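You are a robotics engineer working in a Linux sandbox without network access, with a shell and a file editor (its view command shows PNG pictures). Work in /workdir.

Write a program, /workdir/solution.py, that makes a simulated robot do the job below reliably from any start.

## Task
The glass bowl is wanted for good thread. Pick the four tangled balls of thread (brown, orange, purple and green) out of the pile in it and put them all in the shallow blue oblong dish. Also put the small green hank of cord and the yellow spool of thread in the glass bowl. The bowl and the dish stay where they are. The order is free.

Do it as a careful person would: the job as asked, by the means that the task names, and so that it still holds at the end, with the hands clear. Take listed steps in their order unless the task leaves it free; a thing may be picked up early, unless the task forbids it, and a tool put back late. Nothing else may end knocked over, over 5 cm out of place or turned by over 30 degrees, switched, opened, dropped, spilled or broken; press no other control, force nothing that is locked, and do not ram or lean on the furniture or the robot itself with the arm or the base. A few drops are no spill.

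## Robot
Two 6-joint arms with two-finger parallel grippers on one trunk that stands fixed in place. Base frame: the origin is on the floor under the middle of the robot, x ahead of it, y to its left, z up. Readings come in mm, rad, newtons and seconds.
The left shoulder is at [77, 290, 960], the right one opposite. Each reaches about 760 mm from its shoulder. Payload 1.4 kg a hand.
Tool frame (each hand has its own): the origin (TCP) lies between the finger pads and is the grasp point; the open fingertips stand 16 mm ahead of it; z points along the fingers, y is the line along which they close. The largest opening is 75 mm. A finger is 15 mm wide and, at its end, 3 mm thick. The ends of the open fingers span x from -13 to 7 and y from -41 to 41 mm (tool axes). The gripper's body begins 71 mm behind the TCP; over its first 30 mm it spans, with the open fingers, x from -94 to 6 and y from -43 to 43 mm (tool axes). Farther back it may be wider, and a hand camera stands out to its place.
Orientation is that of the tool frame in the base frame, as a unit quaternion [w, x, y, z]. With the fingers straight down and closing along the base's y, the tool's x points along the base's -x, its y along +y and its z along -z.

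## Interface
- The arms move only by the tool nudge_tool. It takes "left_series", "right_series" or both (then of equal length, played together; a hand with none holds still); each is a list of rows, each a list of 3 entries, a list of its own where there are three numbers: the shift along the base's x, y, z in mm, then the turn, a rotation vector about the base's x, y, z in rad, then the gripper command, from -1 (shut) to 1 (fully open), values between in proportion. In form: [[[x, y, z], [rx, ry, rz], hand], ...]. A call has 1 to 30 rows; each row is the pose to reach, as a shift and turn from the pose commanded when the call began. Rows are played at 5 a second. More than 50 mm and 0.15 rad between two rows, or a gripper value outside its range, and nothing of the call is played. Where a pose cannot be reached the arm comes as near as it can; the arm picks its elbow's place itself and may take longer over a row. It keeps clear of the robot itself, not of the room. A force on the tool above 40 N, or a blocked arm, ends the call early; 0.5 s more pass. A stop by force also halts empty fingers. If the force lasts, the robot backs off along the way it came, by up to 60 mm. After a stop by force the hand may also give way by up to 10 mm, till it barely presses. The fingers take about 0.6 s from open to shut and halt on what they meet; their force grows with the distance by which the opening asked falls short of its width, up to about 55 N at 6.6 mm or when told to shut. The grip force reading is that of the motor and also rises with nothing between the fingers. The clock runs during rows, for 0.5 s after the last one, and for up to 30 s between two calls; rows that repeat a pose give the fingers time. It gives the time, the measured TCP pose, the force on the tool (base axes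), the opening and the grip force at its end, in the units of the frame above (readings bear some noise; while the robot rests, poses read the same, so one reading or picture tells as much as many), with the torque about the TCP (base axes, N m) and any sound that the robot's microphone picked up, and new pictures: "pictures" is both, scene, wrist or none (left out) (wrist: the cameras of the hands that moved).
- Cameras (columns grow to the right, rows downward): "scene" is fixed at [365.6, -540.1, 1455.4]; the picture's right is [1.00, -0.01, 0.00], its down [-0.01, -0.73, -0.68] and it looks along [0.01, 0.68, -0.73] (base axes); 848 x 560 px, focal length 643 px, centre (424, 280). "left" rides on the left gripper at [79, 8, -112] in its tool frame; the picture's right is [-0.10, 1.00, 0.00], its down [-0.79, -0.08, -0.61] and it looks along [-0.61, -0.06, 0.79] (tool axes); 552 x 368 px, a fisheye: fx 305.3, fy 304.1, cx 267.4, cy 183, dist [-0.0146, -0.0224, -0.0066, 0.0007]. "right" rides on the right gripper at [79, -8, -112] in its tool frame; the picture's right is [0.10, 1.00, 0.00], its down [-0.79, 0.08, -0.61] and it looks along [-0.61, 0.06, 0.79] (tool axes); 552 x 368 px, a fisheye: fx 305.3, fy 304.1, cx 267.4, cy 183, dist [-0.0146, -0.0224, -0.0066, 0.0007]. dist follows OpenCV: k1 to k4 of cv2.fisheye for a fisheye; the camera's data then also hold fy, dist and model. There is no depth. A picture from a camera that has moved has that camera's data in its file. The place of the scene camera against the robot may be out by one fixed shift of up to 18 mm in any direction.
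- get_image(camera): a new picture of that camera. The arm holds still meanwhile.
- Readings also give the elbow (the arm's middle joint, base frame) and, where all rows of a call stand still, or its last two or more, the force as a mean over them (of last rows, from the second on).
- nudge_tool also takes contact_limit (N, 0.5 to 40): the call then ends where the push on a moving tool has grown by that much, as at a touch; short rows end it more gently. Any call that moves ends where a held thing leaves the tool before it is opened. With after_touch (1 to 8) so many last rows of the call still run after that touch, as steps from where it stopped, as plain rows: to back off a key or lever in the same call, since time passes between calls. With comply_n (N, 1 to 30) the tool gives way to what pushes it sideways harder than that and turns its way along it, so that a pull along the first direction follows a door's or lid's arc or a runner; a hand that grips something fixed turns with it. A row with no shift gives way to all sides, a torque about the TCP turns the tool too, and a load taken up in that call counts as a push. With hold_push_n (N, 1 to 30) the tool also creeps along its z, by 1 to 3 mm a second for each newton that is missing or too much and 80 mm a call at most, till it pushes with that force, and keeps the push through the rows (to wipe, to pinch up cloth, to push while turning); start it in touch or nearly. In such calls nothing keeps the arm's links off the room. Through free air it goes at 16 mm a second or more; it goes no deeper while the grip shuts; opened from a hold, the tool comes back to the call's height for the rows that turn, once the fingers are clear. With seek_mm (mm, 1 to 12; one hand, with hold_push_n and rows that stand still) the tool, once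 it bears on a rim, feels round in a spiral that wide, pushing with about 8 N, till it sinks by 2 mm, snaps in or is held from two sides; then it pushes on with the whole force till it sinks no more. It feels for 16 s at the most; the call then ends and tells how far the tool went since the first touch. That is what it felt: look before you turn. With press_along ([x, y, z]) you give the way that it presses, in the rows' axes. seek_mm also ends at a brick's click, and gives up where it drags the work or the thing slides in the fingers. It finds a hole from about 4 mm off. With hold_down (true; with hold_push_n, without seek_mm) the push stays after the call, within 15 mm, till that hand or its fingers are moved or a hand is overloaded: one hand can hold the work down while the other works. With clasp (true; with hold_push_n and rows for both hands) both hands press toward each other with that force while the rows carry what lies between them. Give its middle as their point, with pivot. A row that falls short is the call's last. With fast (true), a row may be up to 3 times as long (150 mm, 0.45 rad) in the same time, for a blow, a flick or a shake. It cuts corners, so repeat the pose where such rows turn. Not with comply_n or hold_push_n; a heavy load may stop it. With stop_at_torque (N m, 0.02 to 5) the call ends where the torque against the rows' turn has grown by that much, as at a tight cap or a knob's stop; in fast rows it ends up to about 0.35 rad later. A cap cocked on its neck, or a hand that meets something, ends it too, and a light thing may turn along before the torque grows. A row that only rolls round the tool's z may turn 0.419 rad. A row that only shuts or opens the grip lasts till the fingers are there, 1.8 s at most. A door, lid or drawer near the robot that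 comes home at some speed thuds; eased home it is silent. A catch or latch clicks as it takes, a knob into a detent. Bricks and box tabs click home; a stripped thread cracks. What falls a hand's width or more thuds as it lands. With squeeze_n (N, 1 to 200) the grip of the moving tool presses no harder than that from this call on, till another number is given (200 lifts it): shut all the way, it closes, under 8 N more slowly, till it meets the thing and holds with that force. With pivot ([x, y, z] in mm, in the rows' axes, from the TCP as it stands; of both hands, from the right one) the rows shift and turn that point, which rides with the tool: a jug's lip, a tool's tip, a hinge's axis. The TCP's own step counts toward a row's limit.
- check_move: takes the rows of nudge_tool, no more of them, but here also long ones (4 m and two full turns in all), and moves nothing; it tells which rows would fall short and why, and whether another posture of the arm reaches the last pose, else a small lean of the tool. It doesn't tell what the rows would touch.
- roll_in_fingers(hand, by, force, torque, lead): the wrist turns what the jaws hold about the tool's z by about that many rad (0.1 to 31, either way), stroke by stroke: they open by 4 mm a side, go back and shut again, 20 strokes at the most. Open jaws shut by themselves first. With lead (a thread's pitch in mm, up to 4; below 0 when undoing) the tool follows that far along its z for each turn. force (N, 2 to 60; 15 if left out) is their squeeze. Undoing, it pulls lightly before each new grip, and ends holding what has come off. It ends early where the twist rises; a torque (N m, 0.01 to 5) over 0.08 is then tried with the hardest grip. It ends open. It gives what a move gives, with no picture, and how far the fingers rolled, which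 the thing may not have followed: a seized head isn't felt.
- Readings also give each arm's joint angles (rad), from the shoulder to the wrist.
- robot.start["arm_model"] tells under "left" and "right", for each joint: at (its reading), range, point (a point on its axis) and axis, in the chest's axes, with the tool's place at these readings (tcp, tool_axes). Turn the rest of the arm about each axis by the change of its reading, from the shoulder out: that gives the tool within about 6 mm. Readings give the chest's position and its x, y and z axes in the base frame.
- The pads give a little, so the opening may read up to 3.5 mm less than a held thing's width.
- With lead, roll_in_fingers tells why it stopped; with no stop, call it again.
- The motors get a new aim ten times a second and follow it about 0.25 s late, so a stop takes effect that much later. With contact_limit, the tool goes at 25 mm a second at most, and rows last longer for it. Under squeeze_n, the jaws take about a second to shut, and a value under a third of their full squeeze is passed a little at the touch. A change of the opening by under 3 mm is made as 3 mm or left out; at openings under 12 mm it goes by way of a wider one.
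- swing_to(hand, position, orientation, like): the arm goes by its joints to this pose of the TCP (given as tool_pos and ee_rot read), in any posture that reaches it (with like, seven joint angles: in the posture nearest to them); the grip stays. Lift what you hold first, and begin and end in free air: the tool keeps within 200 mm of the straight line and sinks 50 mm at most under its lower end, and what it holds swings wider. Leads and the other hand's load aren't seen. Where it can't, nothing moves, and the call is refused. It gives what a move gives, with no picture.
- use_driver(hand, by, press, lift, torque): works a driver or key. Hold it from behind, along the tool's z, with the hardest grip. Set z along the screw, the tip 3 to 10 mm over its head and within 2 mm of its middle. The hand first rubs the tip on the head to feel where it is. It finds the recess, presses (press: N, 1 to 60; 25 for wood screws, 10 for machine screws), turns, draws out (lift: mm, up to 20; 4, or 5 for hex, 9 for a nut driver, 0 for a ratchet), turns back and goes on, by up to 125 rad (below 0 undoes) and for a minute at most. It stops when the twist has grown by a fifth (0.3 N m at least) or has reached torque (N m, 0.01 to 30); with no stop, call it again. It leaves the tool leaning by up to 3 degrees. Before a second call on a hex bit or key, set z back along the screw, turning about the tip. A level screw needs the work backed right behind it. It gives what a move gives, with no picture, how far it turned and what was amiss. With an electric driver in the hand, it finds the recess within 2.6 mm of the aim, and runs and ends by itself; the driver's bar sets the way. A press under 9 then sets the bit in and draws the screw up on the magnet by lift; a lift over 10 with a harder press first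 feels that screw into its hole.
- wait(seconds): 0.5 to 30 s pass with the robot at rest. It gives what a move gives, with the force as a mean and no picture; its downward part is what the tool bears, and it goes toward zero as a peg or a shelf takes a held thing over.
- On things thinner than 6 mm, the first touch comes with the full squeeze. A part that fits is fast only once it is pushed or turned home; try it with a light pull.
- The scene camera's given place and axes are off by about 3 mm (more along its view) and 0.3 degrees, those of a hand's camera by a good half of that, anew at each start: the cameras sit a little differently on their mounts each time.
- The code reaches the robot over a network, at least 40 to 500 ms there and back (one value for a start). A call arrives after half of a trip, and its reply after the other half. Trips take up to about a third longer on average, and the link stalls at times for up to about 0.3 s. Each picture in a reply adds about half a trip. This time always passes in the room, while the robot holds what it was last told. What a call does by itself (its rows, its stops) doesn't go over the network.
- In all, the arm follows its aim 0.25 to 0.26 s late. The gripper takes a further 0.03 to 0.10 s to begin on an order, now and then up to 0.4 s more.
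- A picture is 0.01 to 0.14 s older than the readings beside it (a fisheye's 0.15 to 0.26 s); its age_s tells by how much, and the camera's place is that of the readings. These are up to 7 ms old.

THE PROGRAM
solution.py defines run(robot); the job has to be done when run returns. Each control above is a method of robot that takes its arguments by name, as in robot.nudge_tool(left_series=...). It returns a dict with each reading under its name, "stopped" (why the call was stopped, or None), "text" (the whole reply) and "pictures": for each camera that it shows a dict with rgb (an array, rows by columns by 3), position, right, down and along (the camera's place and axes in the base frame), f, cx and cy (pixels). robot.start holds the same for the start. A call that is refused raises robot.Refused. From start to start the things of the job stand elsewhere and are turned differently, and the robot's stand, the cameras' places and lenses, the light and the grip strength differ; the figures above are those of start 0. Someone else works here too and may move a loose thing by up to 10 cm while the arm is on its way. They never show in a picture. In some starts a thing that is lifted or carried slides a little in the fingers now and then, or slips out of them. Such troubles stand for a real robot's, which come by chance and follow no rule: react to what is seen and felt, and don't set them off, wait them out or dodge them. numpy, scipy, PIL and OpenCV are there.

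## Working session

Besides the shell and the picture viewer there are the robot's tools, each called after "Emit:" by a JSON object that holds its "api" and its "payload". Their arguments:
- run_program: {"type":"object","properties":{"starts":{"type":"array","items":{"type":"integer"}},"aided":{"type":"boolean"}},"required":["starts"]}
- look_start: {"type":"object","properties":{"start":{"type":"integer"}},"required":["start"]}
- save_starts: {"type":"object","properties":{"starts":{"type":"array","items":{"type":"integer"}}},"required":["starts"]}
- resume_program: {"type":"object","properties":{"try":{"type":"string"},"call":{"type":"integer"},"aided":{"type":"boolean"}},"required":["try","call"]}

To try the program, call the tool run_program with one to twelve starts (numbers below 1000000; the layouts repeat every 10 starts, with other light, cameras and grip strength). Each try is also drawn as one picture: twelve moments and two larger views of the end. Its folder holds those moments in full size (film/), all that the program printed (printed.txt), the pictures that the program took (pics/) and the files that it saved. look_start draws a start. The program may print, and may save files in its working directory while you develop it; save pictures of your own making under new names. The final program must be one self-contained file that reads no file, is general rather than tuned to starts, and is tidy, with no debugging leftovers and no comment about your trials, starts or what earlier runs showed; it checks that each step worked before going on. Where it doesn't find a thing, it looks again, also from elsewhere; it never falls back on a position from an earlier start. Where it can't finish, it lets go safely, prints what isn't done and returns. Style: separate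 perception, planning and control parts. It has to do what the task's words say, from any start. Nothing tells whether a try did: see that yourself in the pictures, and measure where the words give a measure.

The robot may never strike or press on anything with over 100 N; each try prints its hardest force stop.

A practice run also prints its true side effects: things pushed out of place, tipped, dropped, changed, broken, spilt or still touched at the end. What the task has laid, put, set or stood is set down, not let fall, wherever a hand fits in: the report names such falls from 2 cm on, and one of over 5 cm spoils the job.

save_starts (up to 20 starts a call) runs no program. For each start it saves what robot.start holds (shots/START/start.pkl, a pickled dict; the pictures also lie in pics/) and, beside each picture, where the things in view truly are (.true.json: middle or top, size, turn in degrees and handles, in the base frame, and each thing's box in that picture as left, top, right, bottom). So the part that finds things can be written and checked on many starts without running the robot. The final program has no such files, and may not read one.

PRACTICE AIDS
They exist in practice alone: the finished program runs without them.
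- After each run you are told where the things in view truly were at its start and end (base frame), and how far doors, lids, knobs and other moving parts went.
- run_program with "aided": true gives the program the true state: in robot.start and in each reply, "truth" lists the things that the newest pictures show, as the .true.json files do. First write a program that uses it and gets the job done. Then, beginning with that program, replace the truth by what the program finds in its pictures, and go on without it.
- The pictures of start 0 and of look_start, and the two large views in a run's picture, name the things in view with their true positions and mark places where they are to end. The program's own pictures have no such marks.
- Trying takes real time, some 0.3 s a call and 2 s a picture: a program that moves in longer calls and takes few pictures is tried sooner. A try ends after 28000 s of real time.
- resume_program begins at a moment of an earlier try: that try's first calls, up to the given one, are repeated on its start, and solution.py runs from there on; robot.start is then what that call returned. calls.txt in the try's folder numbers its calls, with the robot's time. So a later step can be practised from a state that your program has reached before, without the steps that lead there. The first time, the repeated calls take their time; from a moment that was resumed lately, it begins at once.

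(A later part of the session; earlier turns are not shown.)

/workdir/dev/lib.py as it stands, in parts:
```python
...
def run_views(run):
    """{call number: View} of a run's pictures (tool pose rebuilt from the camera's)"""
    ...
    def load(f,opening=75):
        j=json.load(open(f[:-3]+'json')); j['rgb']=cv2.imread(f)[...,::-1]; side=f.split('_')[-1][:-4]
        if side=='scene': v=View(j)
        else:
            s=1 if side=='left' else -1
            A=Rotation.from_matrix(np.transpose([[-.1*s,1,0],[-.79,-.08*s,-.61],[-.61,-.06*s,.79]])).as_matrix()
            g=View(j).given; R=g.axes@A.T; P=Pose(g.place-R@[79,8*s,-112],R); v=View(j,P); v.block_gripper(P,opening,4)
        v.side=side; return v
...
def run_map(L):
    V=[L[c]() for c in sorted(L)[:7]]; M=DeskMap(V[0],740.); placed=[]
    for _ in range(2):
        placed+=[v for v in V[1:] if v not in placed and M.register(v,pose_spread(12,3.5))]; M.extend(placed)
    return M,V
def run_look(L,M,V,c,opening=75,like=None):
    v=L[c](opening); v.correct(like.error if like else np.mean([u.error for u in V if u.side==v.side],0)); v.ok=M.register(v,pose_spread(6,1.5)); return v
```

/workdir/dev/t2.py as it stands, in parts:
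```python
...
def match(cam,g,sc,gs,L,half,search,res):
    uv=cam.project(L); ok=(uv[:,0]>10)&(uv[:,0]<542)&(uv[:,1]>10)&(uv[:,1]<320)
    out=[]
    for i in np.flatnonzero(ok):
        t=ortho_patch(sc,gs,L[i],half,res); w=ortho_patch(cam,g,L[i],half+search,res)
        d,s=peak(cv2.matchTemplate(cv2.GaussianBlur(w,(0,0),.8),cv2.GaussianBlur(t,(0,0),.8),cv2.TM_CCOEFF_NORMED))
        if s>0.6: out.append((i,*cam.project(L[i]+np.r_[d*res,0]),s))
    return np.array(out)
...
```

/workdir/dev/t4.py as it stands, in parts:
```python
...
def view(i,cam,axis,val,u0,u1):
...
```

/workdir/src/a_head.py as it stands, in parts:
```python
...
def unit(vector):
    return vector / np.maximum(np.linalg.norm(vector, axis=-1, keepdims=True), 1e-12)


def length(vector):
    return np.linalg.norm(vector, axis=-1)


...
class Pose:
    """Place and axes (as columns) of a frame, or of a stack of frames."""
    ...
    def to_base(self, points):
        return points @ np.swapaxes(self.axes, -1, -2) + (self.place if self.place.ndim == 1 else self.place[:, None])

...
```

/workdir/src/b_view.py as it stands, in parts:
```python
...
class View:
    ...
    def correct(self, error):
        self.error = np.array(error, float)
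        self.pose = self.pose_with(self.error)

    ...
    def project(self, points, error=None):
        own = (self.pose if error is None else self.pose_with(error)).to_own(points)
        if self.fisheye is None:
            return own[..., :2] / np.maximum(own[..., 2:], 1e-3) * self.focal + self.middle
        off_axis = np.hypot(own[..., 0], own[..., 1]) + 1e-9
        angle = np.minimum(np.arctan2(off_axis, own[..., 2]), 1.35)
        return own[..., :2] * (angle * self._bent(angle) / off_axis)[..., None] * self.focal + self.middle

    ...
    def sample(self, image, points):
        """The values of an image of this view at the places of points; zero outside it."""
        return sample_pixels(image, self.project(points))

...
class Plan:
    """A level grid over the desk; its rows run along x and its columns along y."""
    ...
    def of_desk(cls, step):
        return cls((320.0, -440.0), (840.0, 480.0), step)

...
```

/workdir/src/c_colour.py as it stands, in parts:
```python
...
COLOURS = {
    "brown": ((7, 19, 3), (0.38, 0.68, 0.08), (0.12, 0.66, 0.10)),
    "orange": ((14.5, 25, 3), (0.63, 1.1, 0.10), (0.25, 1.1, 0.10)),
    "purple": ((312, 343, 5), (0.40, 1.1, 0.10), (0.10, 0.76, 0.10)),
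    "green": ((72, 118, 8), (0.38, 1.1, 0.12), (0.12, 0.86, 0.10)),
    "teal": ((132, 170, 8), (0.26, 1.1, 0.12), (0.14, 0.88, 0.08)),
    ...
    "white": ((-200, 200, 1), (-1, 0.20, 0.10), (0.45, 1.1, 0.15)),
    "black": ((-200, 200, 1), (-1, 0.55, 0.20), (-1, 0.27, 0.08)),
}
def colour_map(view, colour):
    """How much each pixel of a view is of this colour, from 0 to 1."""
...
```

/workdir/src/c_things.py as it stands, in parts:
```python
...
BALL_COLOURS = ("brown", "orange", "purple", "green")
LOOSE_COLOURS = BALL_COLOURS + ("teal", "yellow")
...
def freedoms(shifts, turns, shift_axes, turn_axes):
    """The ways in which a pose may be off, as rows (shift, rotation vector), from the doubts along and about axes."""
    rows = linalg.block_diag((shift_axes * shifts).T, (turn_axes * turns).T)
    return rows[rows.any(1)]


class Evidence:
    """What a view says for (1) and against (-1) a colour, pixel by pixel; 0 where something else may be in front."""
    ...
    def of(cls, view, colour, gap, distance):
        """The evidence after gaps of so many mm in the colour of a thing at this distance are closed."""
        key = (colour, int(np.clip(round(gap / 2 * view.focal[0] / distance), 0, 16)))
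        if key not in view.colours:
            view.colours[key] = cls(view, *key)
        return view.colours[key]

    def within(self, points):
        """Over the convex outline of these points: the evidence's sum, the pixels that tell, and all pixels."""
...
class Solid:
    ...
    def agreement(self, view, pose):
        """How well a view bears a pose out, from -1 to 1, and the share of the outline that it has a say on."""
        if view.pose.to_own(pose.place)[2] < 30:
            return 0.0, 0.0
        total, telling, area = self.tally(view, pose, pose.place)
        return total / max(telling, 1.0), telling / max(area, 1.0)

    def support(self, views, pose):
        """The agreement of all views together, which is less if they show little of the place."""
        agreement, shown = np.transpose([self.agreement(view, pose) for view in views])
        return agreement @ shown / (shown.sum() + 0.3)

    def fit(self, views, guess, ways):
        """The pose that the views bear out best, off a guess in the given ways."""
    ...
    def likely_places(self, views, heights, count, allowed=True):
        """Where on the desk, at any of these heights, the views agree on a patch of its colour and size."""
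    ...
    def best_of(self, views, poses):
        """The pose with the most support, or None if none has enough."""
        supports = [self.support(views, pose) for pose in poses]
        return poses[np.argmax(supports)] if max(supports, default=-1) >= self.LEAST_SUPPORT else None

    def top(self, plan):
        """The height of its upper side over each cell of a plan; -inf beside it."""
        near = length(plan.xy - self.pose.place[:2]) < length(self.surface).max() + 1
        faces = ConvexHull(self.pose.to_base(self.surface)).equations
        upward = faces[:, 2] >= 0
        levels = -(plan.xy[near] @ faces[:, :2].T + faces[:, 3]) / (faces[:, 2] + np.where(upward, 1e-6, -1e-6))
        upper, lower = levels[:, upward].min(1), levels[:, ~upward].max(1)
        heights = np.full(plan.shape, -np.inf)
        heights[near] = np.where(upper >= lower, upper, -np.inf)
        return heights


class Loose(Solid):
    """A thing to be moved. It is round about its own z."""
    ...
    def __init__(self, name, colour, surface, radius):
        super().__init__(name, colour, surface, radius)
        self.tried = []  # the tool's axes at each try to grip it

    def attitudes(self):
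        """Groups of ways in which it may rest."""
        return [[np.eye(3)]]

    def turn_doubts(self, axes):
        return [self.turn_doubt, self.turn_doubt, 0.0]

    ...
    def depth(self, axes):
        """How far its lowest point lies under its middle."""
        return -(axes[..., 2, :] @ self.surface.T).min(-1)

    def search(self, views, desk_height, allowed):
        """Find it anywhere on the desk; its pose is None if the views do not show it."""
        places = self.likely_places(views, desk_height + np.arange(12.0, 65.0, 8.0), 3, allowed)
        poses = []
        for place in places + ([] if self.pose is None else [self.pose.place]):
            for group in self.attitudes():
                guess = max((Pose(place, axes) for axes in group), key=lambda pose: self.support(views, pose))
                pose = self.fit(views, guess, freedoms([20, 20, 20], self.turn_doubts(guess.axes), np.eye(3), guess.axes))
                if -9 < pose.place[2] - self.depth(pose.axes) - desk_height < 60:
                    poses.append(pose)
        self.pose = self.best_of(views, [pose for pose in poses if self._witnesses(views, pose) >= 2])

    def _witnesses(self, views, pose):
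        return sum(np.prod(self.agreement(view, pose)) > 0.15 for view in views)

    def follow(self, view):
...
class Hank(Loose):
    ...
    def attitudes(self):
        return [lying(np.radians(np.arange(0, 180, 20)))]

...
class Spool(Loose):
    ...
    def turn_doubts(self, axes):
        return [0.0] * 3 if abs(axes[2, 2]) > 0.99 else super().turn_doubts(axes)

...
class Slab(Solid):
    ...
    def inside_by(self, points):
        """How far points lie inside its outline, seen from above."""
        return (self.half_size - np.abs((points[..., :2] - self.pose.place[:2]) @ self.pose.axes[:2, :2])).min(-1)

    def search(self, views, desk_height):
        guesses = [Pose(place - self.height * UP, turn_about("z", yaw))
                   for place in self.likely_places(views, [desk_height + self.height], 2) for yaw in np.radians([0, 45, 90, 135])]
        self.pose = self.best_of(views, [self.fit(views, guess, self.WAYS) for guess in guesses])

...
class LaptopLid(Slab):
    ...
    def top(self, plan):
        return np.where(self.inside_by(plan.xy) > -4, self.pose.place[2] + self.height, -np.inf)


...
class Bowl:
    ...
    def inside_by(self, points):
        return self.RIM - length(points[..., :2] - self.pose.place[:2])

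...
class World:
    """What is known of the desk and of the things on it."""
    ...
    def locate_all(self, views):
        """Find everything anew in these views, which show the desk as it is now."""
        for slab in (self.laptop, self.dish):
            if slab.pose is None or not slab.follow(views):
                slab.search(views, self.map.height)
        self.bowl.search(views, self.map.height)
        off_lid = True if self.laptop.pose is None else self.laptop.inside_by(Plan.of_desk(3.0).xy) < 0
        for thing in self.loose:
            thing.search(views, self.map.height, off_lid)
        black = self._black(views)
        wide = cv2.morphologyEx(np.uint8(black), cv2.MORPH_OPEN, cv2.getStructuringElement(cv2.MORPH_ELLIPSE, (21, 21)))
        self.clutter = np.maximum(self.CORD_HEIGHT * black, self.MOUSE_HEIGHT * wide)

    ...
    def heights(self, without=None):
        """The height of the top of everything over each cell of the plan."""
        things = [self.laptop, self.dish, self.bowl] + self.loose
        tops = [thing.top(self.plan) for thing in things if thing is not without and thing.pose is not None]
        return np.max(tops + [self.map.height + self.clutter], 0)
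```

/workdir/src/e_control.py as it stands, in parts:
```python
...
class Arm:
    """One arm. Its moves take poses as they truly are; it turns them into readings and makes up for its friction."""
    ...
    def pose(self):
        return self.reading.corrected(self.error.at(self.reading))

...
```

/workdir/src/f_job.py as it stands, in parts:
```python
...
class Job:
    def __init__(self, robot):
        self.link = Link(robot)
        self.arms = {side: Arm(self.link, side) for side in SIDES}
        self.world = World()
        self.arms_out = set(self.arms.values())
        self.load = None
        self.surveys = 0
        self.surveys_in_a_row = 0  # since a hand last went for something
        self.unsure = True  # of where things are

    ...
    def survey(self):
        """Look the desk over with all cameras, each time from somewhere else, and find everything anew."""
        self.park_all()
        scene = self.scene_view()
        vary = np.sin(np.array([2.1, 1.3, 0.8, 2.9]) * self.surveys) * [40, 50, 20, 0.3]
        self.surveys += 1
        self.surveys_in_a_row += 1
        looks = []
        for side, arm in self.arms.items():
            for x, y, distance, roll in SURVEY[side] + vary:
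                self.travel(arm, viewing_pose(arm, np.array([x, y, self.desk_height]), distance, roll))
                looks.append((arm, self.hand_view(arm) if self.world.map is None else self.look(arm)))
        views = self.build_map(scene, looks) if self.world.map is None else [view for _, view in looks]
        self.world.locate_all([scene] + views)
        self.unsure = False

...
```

```bash
cd /workdir; cat > dev/mkcache2.py <<'E'
exec(open('/workdir/dev/lib.py').read())
out=[]
for run,pick in (('runs/006_start2',[3,-6,-1]),('runs/007_start3',[1]),('runs/007_start4',[1,3,4,5]),('runs/007_start5',[1,2,3])):
    L=run_views(run); M,V0=run_map(L); lines=open(run+'/trace.txt').read().splitlines(); S=[]
    for i,l in enumerate(lines):
        if 'survey:' in l:
            n=int(l.split('#')[1].split()[0]); T={}
            for l2 in lines[i+1:i+10]:
                name=re.match(r'\s*\S+ #\d+\s+(.*?) (\(|None)',l2).group(1); m=re.search(r'array\(\[(.*?)\]',l2)
                T[name]=None if m is None else np.array(eval(m.group(1)))
            S.append((n,T))
    for k in pick:
        n,T=S[k]; cs=[c for c in sorted(L) if c<=n+1][-7:]
        if L[cs[0]]().side!='scene': cs=[c for c in sorted(L) if c<=n][-7:]
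        V=[L[cs[0]]()]; assert V[0].side=='scene'; V[0].correct(M.scene.error); V+=[run_look(L,M,V0,c) for c in cs[1:]]
        T=dict(T)
        if run.endswith('007_start4'): T['brown ball']=np.array([432,-175,763.])
        for name in T:
            if T[name] is None: T[name]=[s[1][name] for s in S[k:]+S[:k][::-1] if s[1][name] is not None][0]
        print(run,n,[v.ok for v in V[1:]]); out.append((M.height,V,T,run[5:]+'#%d'%n))
pickle.dump(out,open('dev/cache2.pkl','wb'))
E
time python dev/mkcache2.py; cat > dev/t23.py <<'E'
exec(open('/workdir/dev/lib.py').read())
C2=pickle.load(open('dev/cache2.pkl','rb'))
rows=[]
for h,V,T,nm in [C2[i] for i in (2,3,6,8)]:
  for name in ('brown ball','hank'):
    ims=[]
    for v in V:
        c=T[name]; p=v.project(c); r=40*v.focal[0]/length(c-v.pose.place); S=120/(2*r); A=np.array([[S,0,60-S*p[0]],[0,S,60-S*p[1]]])
        if v.sample(v.free,c[None])[0]<.5: continue
        ims.append(np.hstack([cv2.warpAffine(v.rgb,A,(120,120),flags=cv2.INTER_CUBIC),np.dstack([cv2.warpAffine(np.uint8(255*colour_map(v,'teal' if name=='hank' else 'brown')),A,(120,120))]*3)]))
    ims+=[ims[0]*0]*6; rows.append(np.hstack(ims[:6]))
cv2.imwrite('dev/w.png',np.vstack(rows)[...,::-1])
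E
python dev/t23.py
```

```text
runs/006_start2 107 [True, True, True, True, True, True]
runs/006_start2 450 [True, True, True, True, True, True]
runs/006_start2 575 [True, True, True, True, True, True]
runs/007_start3 136 [True, True, True, True, True, True]
runs/007_start4 48 [True, True, True, True, True, True]
runs/007_start4 136 [True, True, True, True, True, True]
runs/007_start4 191 [True, True, True, True, True, True]
runs/007_start4 206 [True, True, True, True, True, True]
runs/007_start5 141 [True, True, True, True, True, True]
runs/007_start5 156 [True, True, True, True, True, True]
runs/007_start5 171 [True, True, True, True, True, True]
real	0m42.458s
user	0m32.323s
sys	0m2.429s
```

View /workdir/dev/w.png

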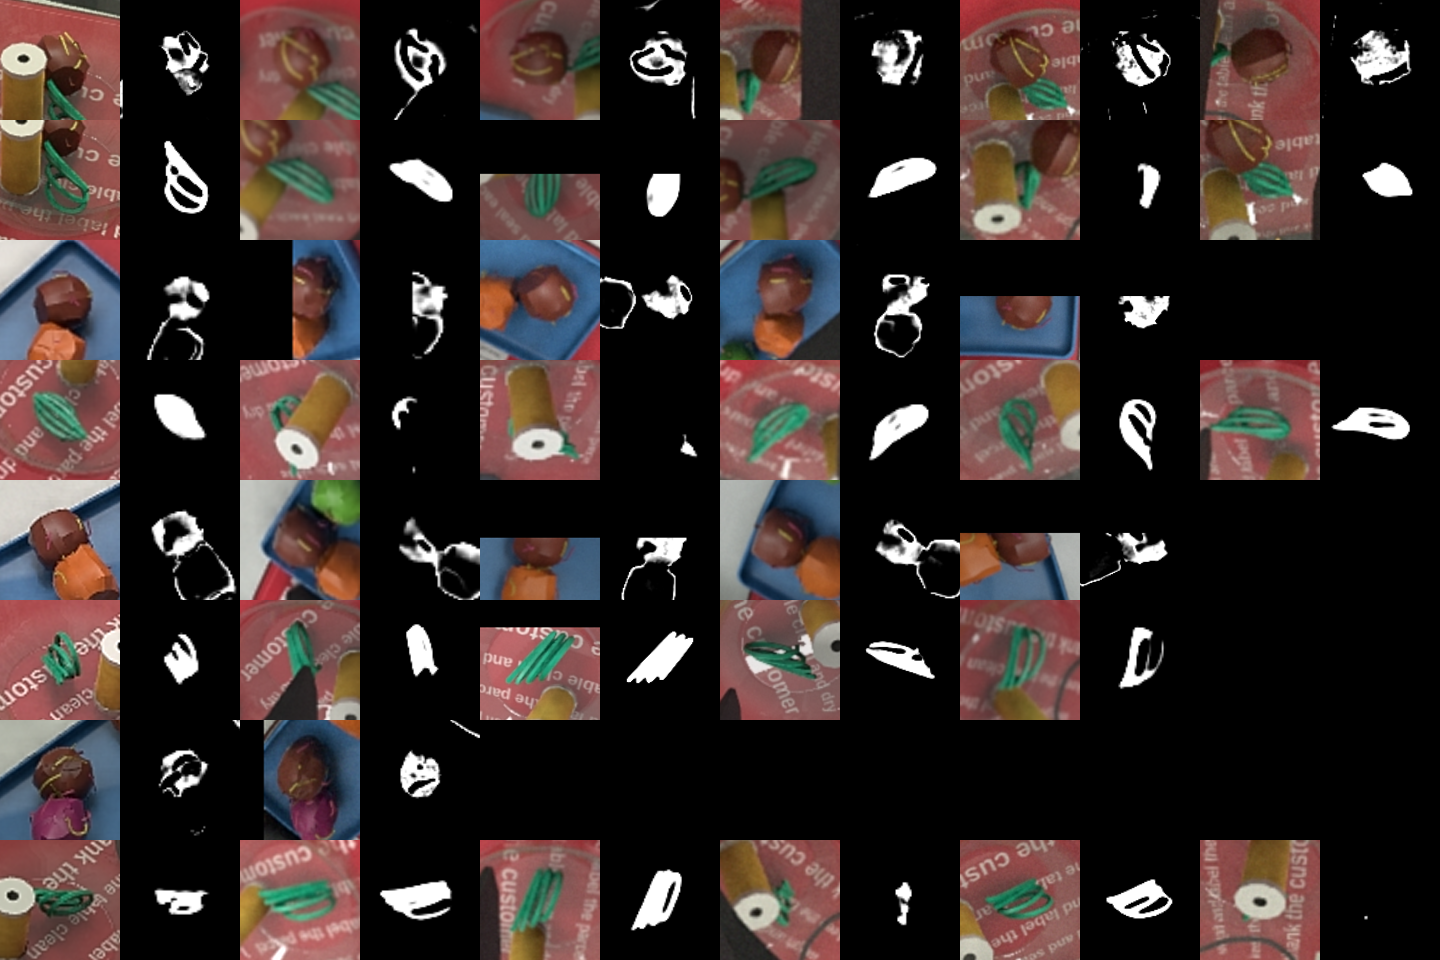

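```bash
cd /workdir; cat > dev/t24.py <<'E'
exec(open('/workdir/dev/lib.py').read())
if len(sys.argv)>1: exec(sys.argv[1])
C=pickle.load(open('dev/cache.pkl','rb')); Ws=pickle.load(open('dev/worlds.pkl','rb')); D=[]
for (M,V,T),W in zip(C,Ws):
    off=np.append(W['bowl'].pose.place[:2]-T['glass bowl']['centre'][:2],M.height-742)
    t={c+' ball':np.array(T[c]['centre'])+off for c in BALL_COLOURS}; t.update(hank=np.array(T['cord hank']['centre'])+off,spool=np.array(T['thread spool']['centre'])+off,laptop=W['laptop'].pose.place)
    D.append((M.height,V[:7],t,'c'))
D+=pickle.load(open('dev/cache2.pkl','rb')); R={}
for h,V,T,nm in D:
    W=World(); W.laptop.pose=Pose(T['laptop'],Ws[0]['laptop'].pose.axes); off=W.laptop.inside_by(Plan.of_desk(3.0).xy)<0
    for t in W.loose:
        places=t.likely_places(V,h+np.arange(12.0,65.0,8.0),3,off); c=[]
        for place in places:
            for group in t.attitudes():
                g=max((Pose(place,a) for a in group),key=lambda p:t.support(V,p))
                p=t.fit(V,g,freedoms([20,20,20],t.turn_doubts(g.axes),np.eye(3),g.axes))
                if -9<p.place[2]-t.depth(p.axes)-h<60:
                    d=length(p.place-T[t.name]); over=min(length(p.place-T[o.name]) for o in W.loose if o is not t)
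                    w=sorted(np.prod(t.agreement(v,p)) for v in V)[-2]
                    c.append((t.support(V,p),d,over,w,p.place-T[t.name]))
        good=max([x for x in c if x[1]<12],key=lambda x:x[0],default=(-1,0,0,-1,np.zeros(3))); bad=max([x for x in c if x[1]>20 and x[2]>22],key=lambda x:x[0],default=(-1,0,0,-1))
        R.setdefault(t.name,[]).append((good[0],good[3],bad[0],bad[3],*good[4]))
    for v in V: v.colours={}
np.set_printoptions(precision=2)
for k,r in R.items():
    r=np.array(r); print('%-12s'%k,'true',np.sort(r[:,0])[:4],'2nd wit',np.sort(r[:,1])[:3],'false',np.sort(r[:,2])[-3:],'wit',np.sort(r[:,3])[-2:],'err',r[:11,4:].mean(0).round(1),r[:11,4:].std(0).round(1))
E
cat > /tmp/v1.py <<'E'
COLOURS["brown"]=((3.5,19,4),(0.32,0.68,0.10),(0.10,0.60,0.10))
E
cat > /tmp/v2.py <<'E'
COLOURS["brown"]=((3.5,19,4),(0.32,0.68,0.10),(0.10,0.60,0.10))
COLOURS["murky"]=((-200,200,1),(-1,0.30,0.10),(-1,0.42,0.10))
def _init(self, view, colour, gap_px):
        disc = cv2.getStructuringElement(cv2.MORPH_ELLIPSE, (2 * gap_px + 1,) * 2)
        own = cv2.morphologyEx(colour_map(view, colour) * view.free, cv2.MORPH_CLOSE, disc)
        loose = np.max([colour_map(view, other) for other in LOOSE_COLOURS + (colour,)], 0)
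        against = (1 - np.maximum(own, cv2.morphologyEx(loose, cv2.MORPH_CLOSE, disc))) * view.free
        against *= 1 - 0.6*np.maximum(colour_map(view,"murky"),colour_map(view,"black"))
        self.view = view
        self.image = np.dstack([own - against, own + against])
        self.sums = np.cumsum(self.image, 1) - self.image / 2
Evidence.__init__=_init
E
export OMP_NUM_THREADS=1 OPENBLAS_NUM_THREADS=1; (python dev/t24.py > /tmp/o0 2>&1; python dev/t24.py "exec(open('/tmp/v2.py').read())" > /tmp/o2 2>&1) & python dev/t24.py "exec(open('/tmp/v1.py').read())" > /tmp/o1 2>&1; wait; tail -n 7 /tmp/o0 /tmp/o1 /tmp/o2
```

```text
==> /tmp/o0 <==
brown ball   true [-0.14  0.03  0.08  0.09] 2nd wit [0.   0.09 0.1 ] false [-1.   -0.53 -0.53] wit [0. 0.] err [-0.8  1.8  1. ] [0.9 0.7 0.8]
orange ball  true [0.43 0.45 0.5  0.5 ] 2nd wit [0.32 0.6  0.63] false [-1.   -0.41 -0.4 ] wit [0.   0.03] err [0.  1.1 2.5] [0.3 0.8 0.7]
purple ball  true [0.2  0.38 0.39 0.4 ] 2nd wit [0.48 0.54 0.55] false [-0.6  -0.59 -0.55] wit [0. 0.] err [2.9 1.1 0.5] [0.7 0.9 1. ]
green ball   true [0.47 0.55 0.59 0.59] 2nd wit [0.59 0.64 0.66] false [-1.   -1.   -0.52] wit [-1.  0.] err [ 0.7 -0.7  1.7] [0.7 0.8 0.4]
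hank         true [0.1  0.2  0.25 0.26] 2nd wit [0.36 0.39 0.44] false [-0.5  -0.41 -0.35] wit [0. 0.] err [ 1.7  0.1 -0.2] [1.9 2.4 3. ]
spool        true [0.58 0.59 0.6  0.6 ] 2nd wit [0.46 0.5  0.5 ] false [0.32 0.62 0.67] wit [0.51 0.61] err [ 1.1  0.6 -2.2] [0.8 1.1 0.4]

==> /tmp/o1 <==
brown ball   true [0.06 0.32 0.37 0.41] 2nd wit [0.04 0.27 0.28] false [-0.45 -0.43 -0.38] wit [0.   0.08] err [0.5 2.2 0.8] [0.8 0.8 0.8]
orange ball  true [0.46 0.5  0.52 0.55] 2nd wit [0.34 0.6  0.65] false [-1.   -0.41 -0.4 ] wit [0.   0.03] err [0.1 1.2 2.5] [0.4 0.9 0.7]
purple ball  true [0.31 0.46 0.51 0.51] 2nd wit [0.49 0.59 0.6 ] false [-0.6  -0.59 -0.54] wit [0. 0.] err [2.7 0.9 1.1] [0.7 0.9 0.5]
green ball   true [0.52 0.57 0.62 0.63] 2nd wit [0.59 0.63 0.67] false [-1.  -1.  -0.5] wit [-1.  0.] err [ 0.5 -0.5  2.3] [0.8 1.  0.6]
hank         true [0.14 0.26 0.29 0.3 ] 2nd wit [0.41 0.44 0.49] false [-0.5  -0.41 -0.33] wit [0.   0.01] err [ 1.8  0.  -0.1] [1.9 2.2 3.2]
spool        true [0.57 0.6  0.61 0.61] 2nd wit [0.47 0.5  0.52] false [0.21 0.33 0.67] wit [0.52 0.61] err [ 1.1  0.5 -2.2] [0.8 1.  0.4]

==> /tmp/o2 <==
brown ball   true [0.3  0.45 0.49 0.5 ] 2nd wit [0.25 0.34 0.37] false [-0.46 -0.34 -0.31] wit [0.04 0.11] err [0.5 2.1 0.7] [0.7 0.8 0.8]
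orange ball  true [0.49 0.54 0.55 0.56] 2nd wit [0.35 0.61 0.68] false [-1.   -0.35 -0.34] wit [0.   0.04] err [0.  1.3 2.5] [0.3 0.9 0.7]
purple ball  true [0.32 0.47 0.52 0.53] 2nd wit [0.49 0.59 0.6 ] false [-0.6  -0.59 -0.54] wit [0. 0.] err [2.6 1.  1.1] [0.7 0.8 0.5]
green ball   true [0.53 0.58 0.63 0.64] 2nd wit [0.6  0.64 0.67] false [-0.48 -0.46 -0.25] wit [0.   0.06] err [ 0.7 -0.5  2. ] [0.8 0.8 0.7]
hank         true [0.21 0.28 0.32 0.35] 2nd wit [0.41 0.48 0.5 ] false [-0.4  -0.32 -0.26] wit [0.   0.08] err [ 1.9  0.3 -1. ] [1.8 2.1 3.1]
spool        true [0.59 0.61 0.61 0.62] 2nd wit [0.48 0.52 0.52] false [0.36 0.62 0.66] wit [0.52 0.62] err [ 1.3  0.4 -2.4] [0.8 1.1 0.6]
```

```bash
cd /workdir; python - <<'E'
def sub(f,a,b):
    s=open(f).read(); assert s.count(a)==1,(f,a); open(f,'w').write(s.replace(a,b))
sub('src/c_colour.py','"brown": ((7, 19, 3), (0.38, 0.68, 0.08), (0.12, 0.66, 0.10)),','"brown": ((3.5, 19, 4), (0.32, 0.68, 0.10), (0.10, 0.60, 0.10)),')
sub('src/c_colour.py','''    "black":''','''    "murky": ((-200, 200, 1), (-1, 0.30, 0.10), (-1, 0.42, 0.10)),
    "black":''')
sub('src/c_things.py','''        self.view = view
        self.image''','''        against *= 1 - 0.6 * np.maximum(colour_map(view, "murky"), colour_map(view, "black"))  # may be its own shade
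        self.view = view
        self.image''')
s=open('dev/t24.py').read()
s=s.replace("    for t in W.loose:\n        places","    for t in W.loose[-1:]:\n        places").replace("        good=max","        print(nm,T[t.name],[('%.2f'%x[0],x[4].round()) for x in c if x[0]>0])\n        good=max")
open('dev/t25.py','w').write(s)
E
python dev/t25.py | cut -c1-200
```

```text
c [432.1 188.9 769.7] [('0.66', array([ 0.,  1., -2.])), ('0.26', array([  2.,  -4., -19.]))]
c [430.6 164.9 766.7] [('0.03', array([  84., -105.,   12.])), ('0.61', array([ 1.,  2., -2.]))]
c [426.5 160.9 772.1] [('0.61', array([ 1.,  1., -3.]))]
c [445.  170.5 770.7] [('0.66', array([ 1.,  1., -3.])), ('0.18', array([  2.,  -1., -17.]))]
c [496.8 137.8 770.1] [('0.65', array([ 3., -2., -3.])), ('0.60', array([ -4., 346.,  56.])), ('0.66', array([  0., 348.,  39.]))]
c [432.1 188.9 770.1] [('0.62', array([ 1.,  0., -1.])), ('0.36', array([  3.,  -2., -17.])), ('0.25', array([ -3., -40.,  23.])), ('0.36', array([  1., -30.,   3.])), ('0.04', array([  84., -130.,   
c [441.  147.1 772.1] [('0.68', array([ 2.,  1., -2.])), ('0.05', array([  93., -104.,   -7.]))]
c [420.9 132.  771.2] [('0.68', array([ 1.,  1., -3.])), ('0.68', array([ 1.,  1., -3.]))]
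c [486.8 225.5 765.7] [('0.66', array([ 0.,  2., -3.]))]
c [438.2 154.9 774.6] [('0.59', array([ 2., -1., -2.]))]
c [440.5 112.3 769. ] [('0.66', array([ 1., -0., -3.])), ('0.62', array([ 25., 372.,  58.])), ('0.52', array([ 30., 370.,  35.]))]
006_start2#107 [443.5 174.1 770.4] [('0.66', array([-0., -0., -1.]))]
006_start2#450 [443.6 174.  770.2] [('0.72', array([ 0.,  0., -1.]))]
006_start2#575 [536.5  29.7 776.2] [('0.78', array([ 0., -0., -0.])), ('0.48', array([-6.,  7., -8.])), ('0.48', array([-15.,   5.,  -7.]))]
007_start3#136 [564.2  22.2 776.2] [('0.72', array([ 0.,  0., -1.])), ('0.19', array([  2.,  -2., -14.])), ('0.72', array([ 0., -0., -1.])), ('0.21', array([  5., -10., -20.]))]
007_start4#48 [432.7 190.6 768.5] [('0.65', array([-0.,  0., -0.]))]
007_start4#136 [432.6 190.3 769.1] [('0.66', array([-1.,  0., -1.])), ('0.65', array([-0., -1.,  0.])), ('0.23', array([ -8., -10.,   3.]))]
007_start4#191 [538.7  73.2 775.2] [('0.76', array([-0.,  0., -0.])), ('0.15', array([-9., -8., -9.])), ('0.19', array([  88., -293.,   28.]))]
007_start4#206 [539.2  73.2 776.1] [('0.67', array([-1.,  0., -1.])), ('0.00', array([  8.,   2., -17.]))]
007_start5#141 [509.1  18.9 776.6] [('0.78', array([-0., -0., -1.])), ('0.29', array([  1.,   4., -17.])), ('0.10', array([ -47., -207.,  -10.]))]
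007_start5#156 [509.3  18.7 776.1] [('0.78', array([-0.,  0., -1.])), ('0.22', array([  2.,   8., -21.])), ('0.16', array([ 170., -262.,  -24.]))]
007_start5#171 [509.2  18.7 776.6] [('0.76', array([-0., -0., -1.])), ('0.14', array([  1.,  13., -15.])), ('0.02', array([ -44., -208.,   -8.]))]
spool        true [0.59 0.61 0.61 0.62] 2nd wit [0.48 0.52 0.52] false [0.36 0.62 0.66] wit [0.52 0.62] err [ 1.3  0.4 -2.4] [0.8 1.1 0.6]
```

```bash
cd /workdir; python - <<'E'
def sub(f,a,b):
    s=open(f).read(); assert s.count(a)==1,(f,a); open(f,'w').write(s.replace(a,b))
s=open('dev/t24.py').read()
s=s.replace("c.append((t.support(V,p),","ring=sum((lambda e:(e.within(p.to_base(t.surface+14*unit(t.surface)))-e.within(p.to_base(t.surface)))/e.within(p.to_base(t.surface))[2])(Evidence.of(v,t.colour,t.gap,length(p.place-v.pose.place))) for v in V if t.agreement(v,p)[1]>0.1); w=ring[0]/ring[1] if np.ndim(ring) else 1\n                    c.append((t.support(V,p),")
s=s.replace("np.sort(r[:,1])[:3]","np.sort(r[:,1])[-3:]").replace("np.sort(r[:,3])[-2:]","r[np.argsort(r[:,2])[-4:],3]").replace("np.sort(r[:,2])[-3:]","np.sort(r[:,2])[-4:]")
open('dev/t25.py','w').write(s)
E
python dev/t25.py | cut -c1-200; cat > dev/t26.py <<'E'
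exec(open('/workdir/dev/lib.py').read())
C=pickle.load(open('dev/cache.pkl','rb')); M,V,T=C[4]; c=np.array([497,486,810.]); ims=[]
for v in V[:7]:
    im=v.rgb.copy(); cv2.circle(im,tuple(np.clip(v.project(c),-999,1999).astype(int).tolist()),20,(0,255,255),2); ims.append(cv2.resize(im,(414,276)))
cv2.imwrite('dev/w.png',np.hstack([ims[i] for i in (0,4,5,6)])[...,::-1])
E
python dev/t26.py
```

```text
brown ball   true [0.3  0.45 0.49 0.5 ] 2nd wit [-0.76 -0.73 -0.65] false [-0.47 -0.46 -0.34 -0.31] wit [-0.85 -0.93 -0.85 -0.88] err [0.5 2.1 0.7] [0.7 0.8 0.8]
orange ball  true [0.49 0.54 0.55 0.56] 2nd wit [-0.83 -0.83 -0.81] false [-1.   -1.   -0.35 -0.34] wit [-1.   -1.   -0.9  -0.89] err [0.  1.3 2.5] [0.3 0.9 0.7]
purple ball  true [0.32 0.47 0.52 0.53] 2nd wit [-0.93 -0.93 -0.93] false [-0.63 -0.6  -0.59 -0.54] wit [-0.75 -0.88 -0.96 -0.83] err [2.6 1.  1.1] [0.7 0.8 0.5]
green ball   true [0.53 0.58 0.63 0.64] 2nd wit [-0.98 -0.98 -0.97] false [-0.61 -0.48 -0.46 -0.25] wit [-1.   -0.89 -1.   -0.91] err [ 0.7 -0.5  2. ] [0.8 0.8 0.7]
hank         true [0.21 0.28 0.32 0.35] 2nd wit [-0.94 -0.94 -0.93] false [-0.41 -0.4  -0.32 -0.26] wit [-0.89 -0.99 -0.99 -0.94] err [ 1.9  0.3 -1. ] [1.8 2.1 3.1]
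spool        true [0.59 0.61 0.61 0.62] 2nd wit [-1.   -1.   -0.97] false [0.22 0.36 0.62 0.66] wit [-0.93 -0.96  0.01 -0.28] err [ 1.3  0.4 -2.4] [0.8 1.1 0.6]
```

View /workdir/dev/w.png

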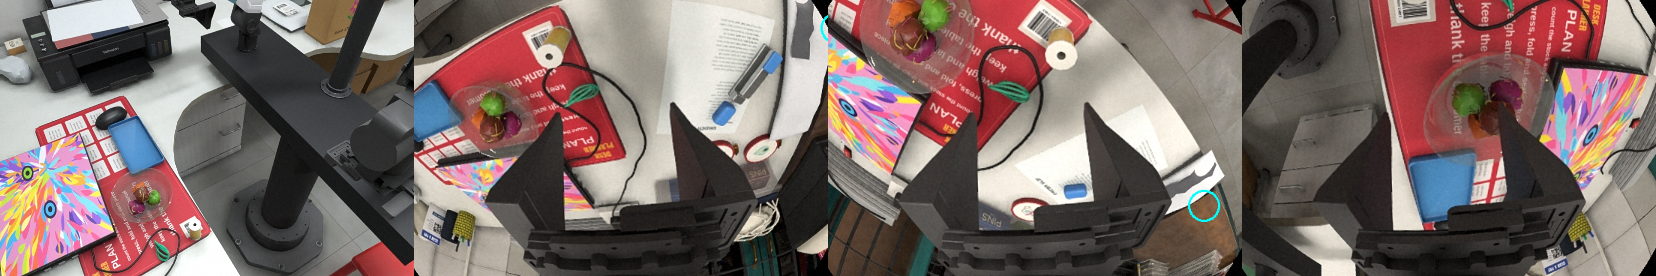

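```bash
cd /workdir; python - <<'E'
def sub(f,a,b):
    s=open(f).read(); assert s.count(a)==1,(f,a); open(f,'w').write(s.replace(a,b))
T='src/c_things.py'
sub(T,'''    def search(self, views, desk_height, allowed):
        """Find it anywhere on the desk; its pose is None if the views do not show it."""
''','''    def search(self, views, desk_height, allowed, taken):
        """Find it anywhere on the desk but at places taken by others; its pose is None if the views do not show it."""
''')
sub(T,'''                if -9 < pose.place[2] - self.depth(pose.axes) - desk_height < 60:
                    poses.append(pose)
        self.pose = self.best_of(views, [pose for pose in poses if self._witnesses(views, pose) >= 2])

    def _witnesses(self, views, pose):
        return sum(np.prod(self.agreement(view, pose)) > 0.15 for view in views)
''','''                clear = all(length(pose.place - other) > 18 for other in taken)
                if clear and -9 < pose.place[2] - self.depth(pose.axes) - desk_height < 60:
                    poses.append(pose)
        self.last_pose = self.pose or self.last_pose
        self.pose = self.best_of(views, [pose for pose in poses if self._stands_out(views, pose)])

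    def _stands_out(self, views, pose):
        """Whether at least two views show its colour at this pose, with other colours round it."""
        witnesses = 0
        for view in views:
            if np.prod(self.agreement(view, pose)) > 0.1:
                evidence = Evidence.of(view, self.colour, self.gap, length(pose.place - view.pose.place))
                inner, outer = (evidence.within(pose.to_base(self.surface + by * unit(self.surface))) for by in (0, 14))
                witnesses += (outer - inner)[0] < -0.45 * (outer - inner)[1]
        return witnesses >= 2
''')
sub(T,'''        self.tried = []  # the tool's axes at each try to grip it
''','''        self.last_pose = None  # while it is not found, the hands keep clear of where it was
        self.tried = []  # the tool's axes at each try to grip it
''')
sub(T,'''        for thing in self.loose:
            thing.search(views, self.map.height, off_lid)
''','''        taken = []
        for thing in reversed(self.loose):  # the brown ball, which is the hardest to tell, comes last
            thing.search(views, self.map.height, off_lid, taken)
            taken += [] if thing.pose is None else [thing.pose.place]
''')
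sub(T,'''    def top(self, plan):
        """The height of its upper side over each cell of a plan; -inf beside it."""
        near = length(plan.xy - self.pose.place[:2]) < length(self.surface).max() + 1
        faces = ConvexHull(self.pose.to_base(self.surface)).equations
        upward = faces[:, 2] >= 0
        levels = -(plan.xy[near] @ faces[:, :2].T + faces[:, 3]) / (faces[:, 2] + np.where(upward, 1e-6, -1e-6))
        upper, lower = levels[:, upward].min(1), levels[:, ~upward].max(1)
        heights = np.full(plan.shape, -np.inf)
        heights[near] = np.where(upper >= lower, upper, -np.inf)
        return heights

''','')
sub(T,'''    def search(self, views, desk_height, allowed, taken):''','''    def top(self, plan):
        """The height of its upper side over each cell of a plan; -inf beside it."""
        pose, heights = self.pose or self.last_pose, np.full(plan.shape, -np.inf)
        if pose is not None:
            near = length(plan.xy - pose.place[:2]) < length(self.surface).max() + 1
            faces = ConvexHull(pose.to_base(self.surface)).equations
            upward = faces[:, 2] >= 0
            levels = -(plan.xy[near] @ faces[:, :2].T + faces[:, 3]) / (faces[:, 2] + np.where(upward, 1e-6, -1e-6))
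            upper, lower = levels[:, upward].min(1), levels[:, ~upward].max(1)
            heights[near] = np.where(upper >= lower, upper, -np.inf)
        return heights

    def search(self, views, desk_height, allowed, taken):''')
sub(T,'''        things = [self.laptop, self.dish, self.bowl] + self.loose
        tops = [thing.top(self.plan) for thing in things if thing is not without and thing.pose is not None]
''','''        tops = [thing.top(self.plan) for thing in [self.laptop, self.dish, self.bowl] + self.loose if thing is not without]
''')
sub('src/f_job.py','''        vary = np.sin(np.array([2.1, 1.3, 0.8, 2.9]) * self.surveys) * [40, 50, 20, 0.3]
        self.surveys += 1
''','''        vary = np.sin(np.array([4.0, 4.6, 0.8, 2.2]) * self.surveys_in_a_row) * [35, 45, 20, 0.3]
''')
sub('src/f_job.py','''        self.surveys = 0
''','')
sub('src/f_job.py','"""Look the desk over with all cameras, each time from somewhere else, and find everything anew."""','"""Look the desk over with all cameras, from other places if it is done again, and find everything anew."""')
E
cat > dev/t27.py <<'E'
exec(open('/workdir/dev/lib.py').read())
D={}
for run in sys.argv[1:]:
  cum={}
  for l in open(run+'/joints.txt'):
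    side,kind,b,lead0,path,a,lead1=json.loads(l); b,lead0,a,lead1=map(np.array,(b,lead0,a,lead1))
    true0=cum.get(side,np.zeros(6))   # true lead (up to a constant)
    if kind=='fingers': cmd=b+true0-lead0; d=np.zeros(6); goal=b
    else:
        lead=lead0.copy(); p=b
        for q in np.array(path): lead=np.clip(lead+6*(q-p),-Arm.FRICTION_LAG,Arm.FRICTION_LAG); p=q
        cmd=p+lead+true0-lead0; d=lead/Arm.FRICTION_LAG; goal=p
    cum[side]=cmd-a
    D.setdefault((run,side),[]).append((d,np.degrees(cmd-a),np.degrees(a-goal),np.degrees(a-b)))
import matplotlib; matplotlib.use('Agg'); import matplotlib.pyplot as plt
fig,ax=plt.subplots(len(D),6,figsize=(16,1.7*len(D)))
for i,(k,r) in enumerate(D.items()):
    r=np.array(r)
    for j in range(6):
        ax[i,j].scatter(range(len(r)),r[:,1,j],c=r[:,0,j],cmap='coolwarm',s=9,vmin=-1,vmax=1); ax[i,j].tick_params(labelsize=6)
    ax[i,0].set_ylabel(k[0][-6:]+k[1])
plt.tight_layout(); plt.savefig('dev/w.png',dpi=90)
E
python dev/t27.py runs/007_start{3,4,5}
```

```text
Traceback (most recent call last):
  File "/workdir/dev/t27.py", line 15, in <module>
    import matplotlib; matplotlib.use('Agg'); import matplotlib.pyplot as plt
    ^^^^^^^^^^^^^^^^^
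ModuleNotFoundError: No module named 'matplotlib'
```

```bash
cd /workdir; python - <<'E'
s=open('dev/t27.py').read(); s=s[:s.index('import matplotlib')]+'''
im=np.full((150*len(D),1500,3),255,np.uint8)
for i,(k,r) in enumerate(D.items()):
    r=np.array(r)
    for j in range(5):
        y=r[:,1,j]-np.median(r[:,1,j]); x0,y0=300*j,150*i+75
        for g in (-1,0,1): cv2.line(im,(x0,y0-g*40),(x0+290,y0-g*40),(210,210,210))
        for n,(v,d) in enumerate(zip(y,r[:,0,j])):
            cv2.circle(im,(int(x0+5+280*n/len(r)),int(y0-40*v)),2,(0,0,255) if d>.5 else (255,0,0) if d<-.5 else (0,160,0),-1)
    cv2.putText(im,k[0][-6:]+k[1],(2,150*i+12),0,.4,(0,0,0))
    print(k,'miss rms deg',np.sqrt((r[:,2]**2).mean(0)).round(2).tolist())
cv2.imwrite('dev/w.png',im)
'''
open('dev/t27.py','w').write(s)
E
python dev/t27.py runs/007_start{3,4,5}
```

```text
('runs/007_start3', 'left') miss rms deg [0.18, 0.39, 0.87, 0.67, 0.26, 0.24]
('runs/007_start3', 'right') miss rms deg [0.12, 0.49, 0.83, 0.61, 0.24, 0.2]
('runs/007_start4', 'left') miss rms deg [0.25, 0.5, 0.8, 0.69, 0.27, 0.31]
('runs/007_start4', 'right') miss rms deg [0.2, 0.54, 0.83, 0.76, 0.31, 0.29]
('runs/007_start5', 'left') miss rms deg [0.13, 0.51, 0.87, 0.66, 0.28, 0.35]
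('runs/007_start5', 'right') miss rms deg [0.16, 0.51, 1.03, 0.77, 0.3, 0.32]
```

View /workdir/dev/w.png

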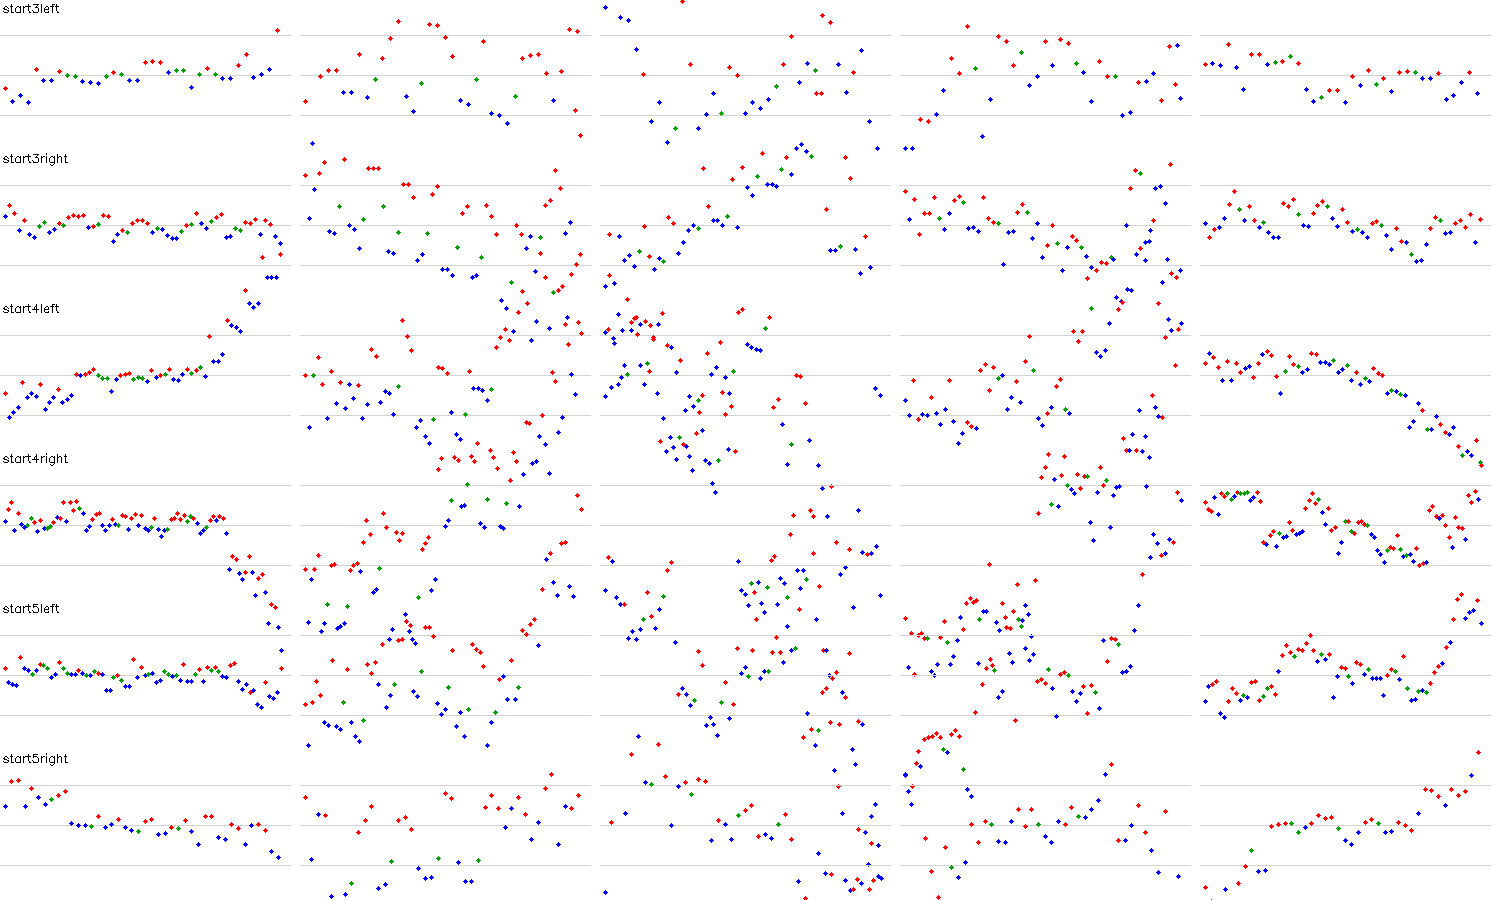

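```bash
cd /workdir; python - <<'E'
s=open('dev/t27.py').read(); s=s[:s.index('\nim=np.full')]+'''
np.set_printoptions(precision=2)
ALL=[]
for k,r in D.items():
    r=np.array(r); dd=np.diff(r[:,0],axis=0); miss=r[1:,2]; mv=r[1:,3]; out=[]
    short=(np.abs(mv).max(1)<22)&r[1:,0].any(1); ALL.append((dd[short],miss[short],mv[short],r[1:,0][short],r[:-1,2][short]))
    for j in range(6):
        x=dd[short,j]; out.append(np.degrees(Arm.FRICTION_LAG[j])-(x@miss[short,j])/(x@x))
    print(k,short.sum(),np.array(out))
dd,miss,mv,d,pm=[np.vstack(x) for x in zip(*ALL)]
for j in range(6):
    for name,X in (('dd',dd[:,[j]]),('dd,d,mv,1',np.column_stack([dd[:,j],d[:,j],mv[:,j],np.ones(len(dd))]))):
        c=optimize.least_squares(lambda c:(X@c-miss[:,j])/.2,np.zeros(X.shape[1]),loss='soft_l1').x
        print(j,name,c.round(3).tolist(),'mad before %.2f after %.2f'%(np.mean(np.abs(miss[:,j])),np.mean(np.abs(miss[:,j]-X@c))),end=' | ')
    print()
'''
open('dev/t28.py','w').write(s)
E
python dev/t28.py runs/007_start{3,4,5}
```

```text
('runs/007_start3', 'left') 17 [0.17 0.85 0.9  0.54 0.22 0.21]
('runs/007_start3', 'right') 31 [0.15 1.02 0.67 0.45 0.22 0.17]
('runs/007_start4', 'left') 20 [0.14 1.3  0.53 0.37 0.18 0.17]
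('runs/007_start4', 'right') 37 [0.16 1.02 0.63 0.25 0.22 0.16]
('runs/007_start5', 'left') 36 [0.15 0.92 0.52 0.48 0.2  0.15]
('runs/007_start5', 'right') 15 [0.16 1.16 0.18 0.16 0.3  0.15]
0 dd [0.045] mad before 0.07 after 0.06 | 0 dd,d,mv,1 [0.037, 0.012, 0.008, -0.016] mad before 0.07 after 0.06 | 
1 dd [-0.317] mad before 0.35 after 0.25 | 1 dd,d,mv,1 [-0.304, -0.044, 0.004, -0.034] mad before 0.35 after 0.25 | 
2 dd [-0.272] mad before 0.47 after 0.42 | 2 dd,d,mv,1 [-0.267, 0.026, -0.007, -0.035] mad before 0.47 after 0.42 | 
3 dd [-0.283] mad before 0.43 after 0.36 | 3 dd,d,mv,1 [-0.279, -0.042, 0.004, -0.001] mad before 0.43 after 0.36 | 
4 dd [-0.09] mad before 0.14 after 0.12 | 4 dd,d,mv,1 [-0.089, -0.007, 0.011, 0.002] mad before 0.14 after 0.12 | 
5 dd [-0.042] mad before 0.11 after 0.11 | 5 dd,d,mv,1 [-0.039, 0.005, -0.011, 0.002] mad before 0.11 after 0.11 | 
```

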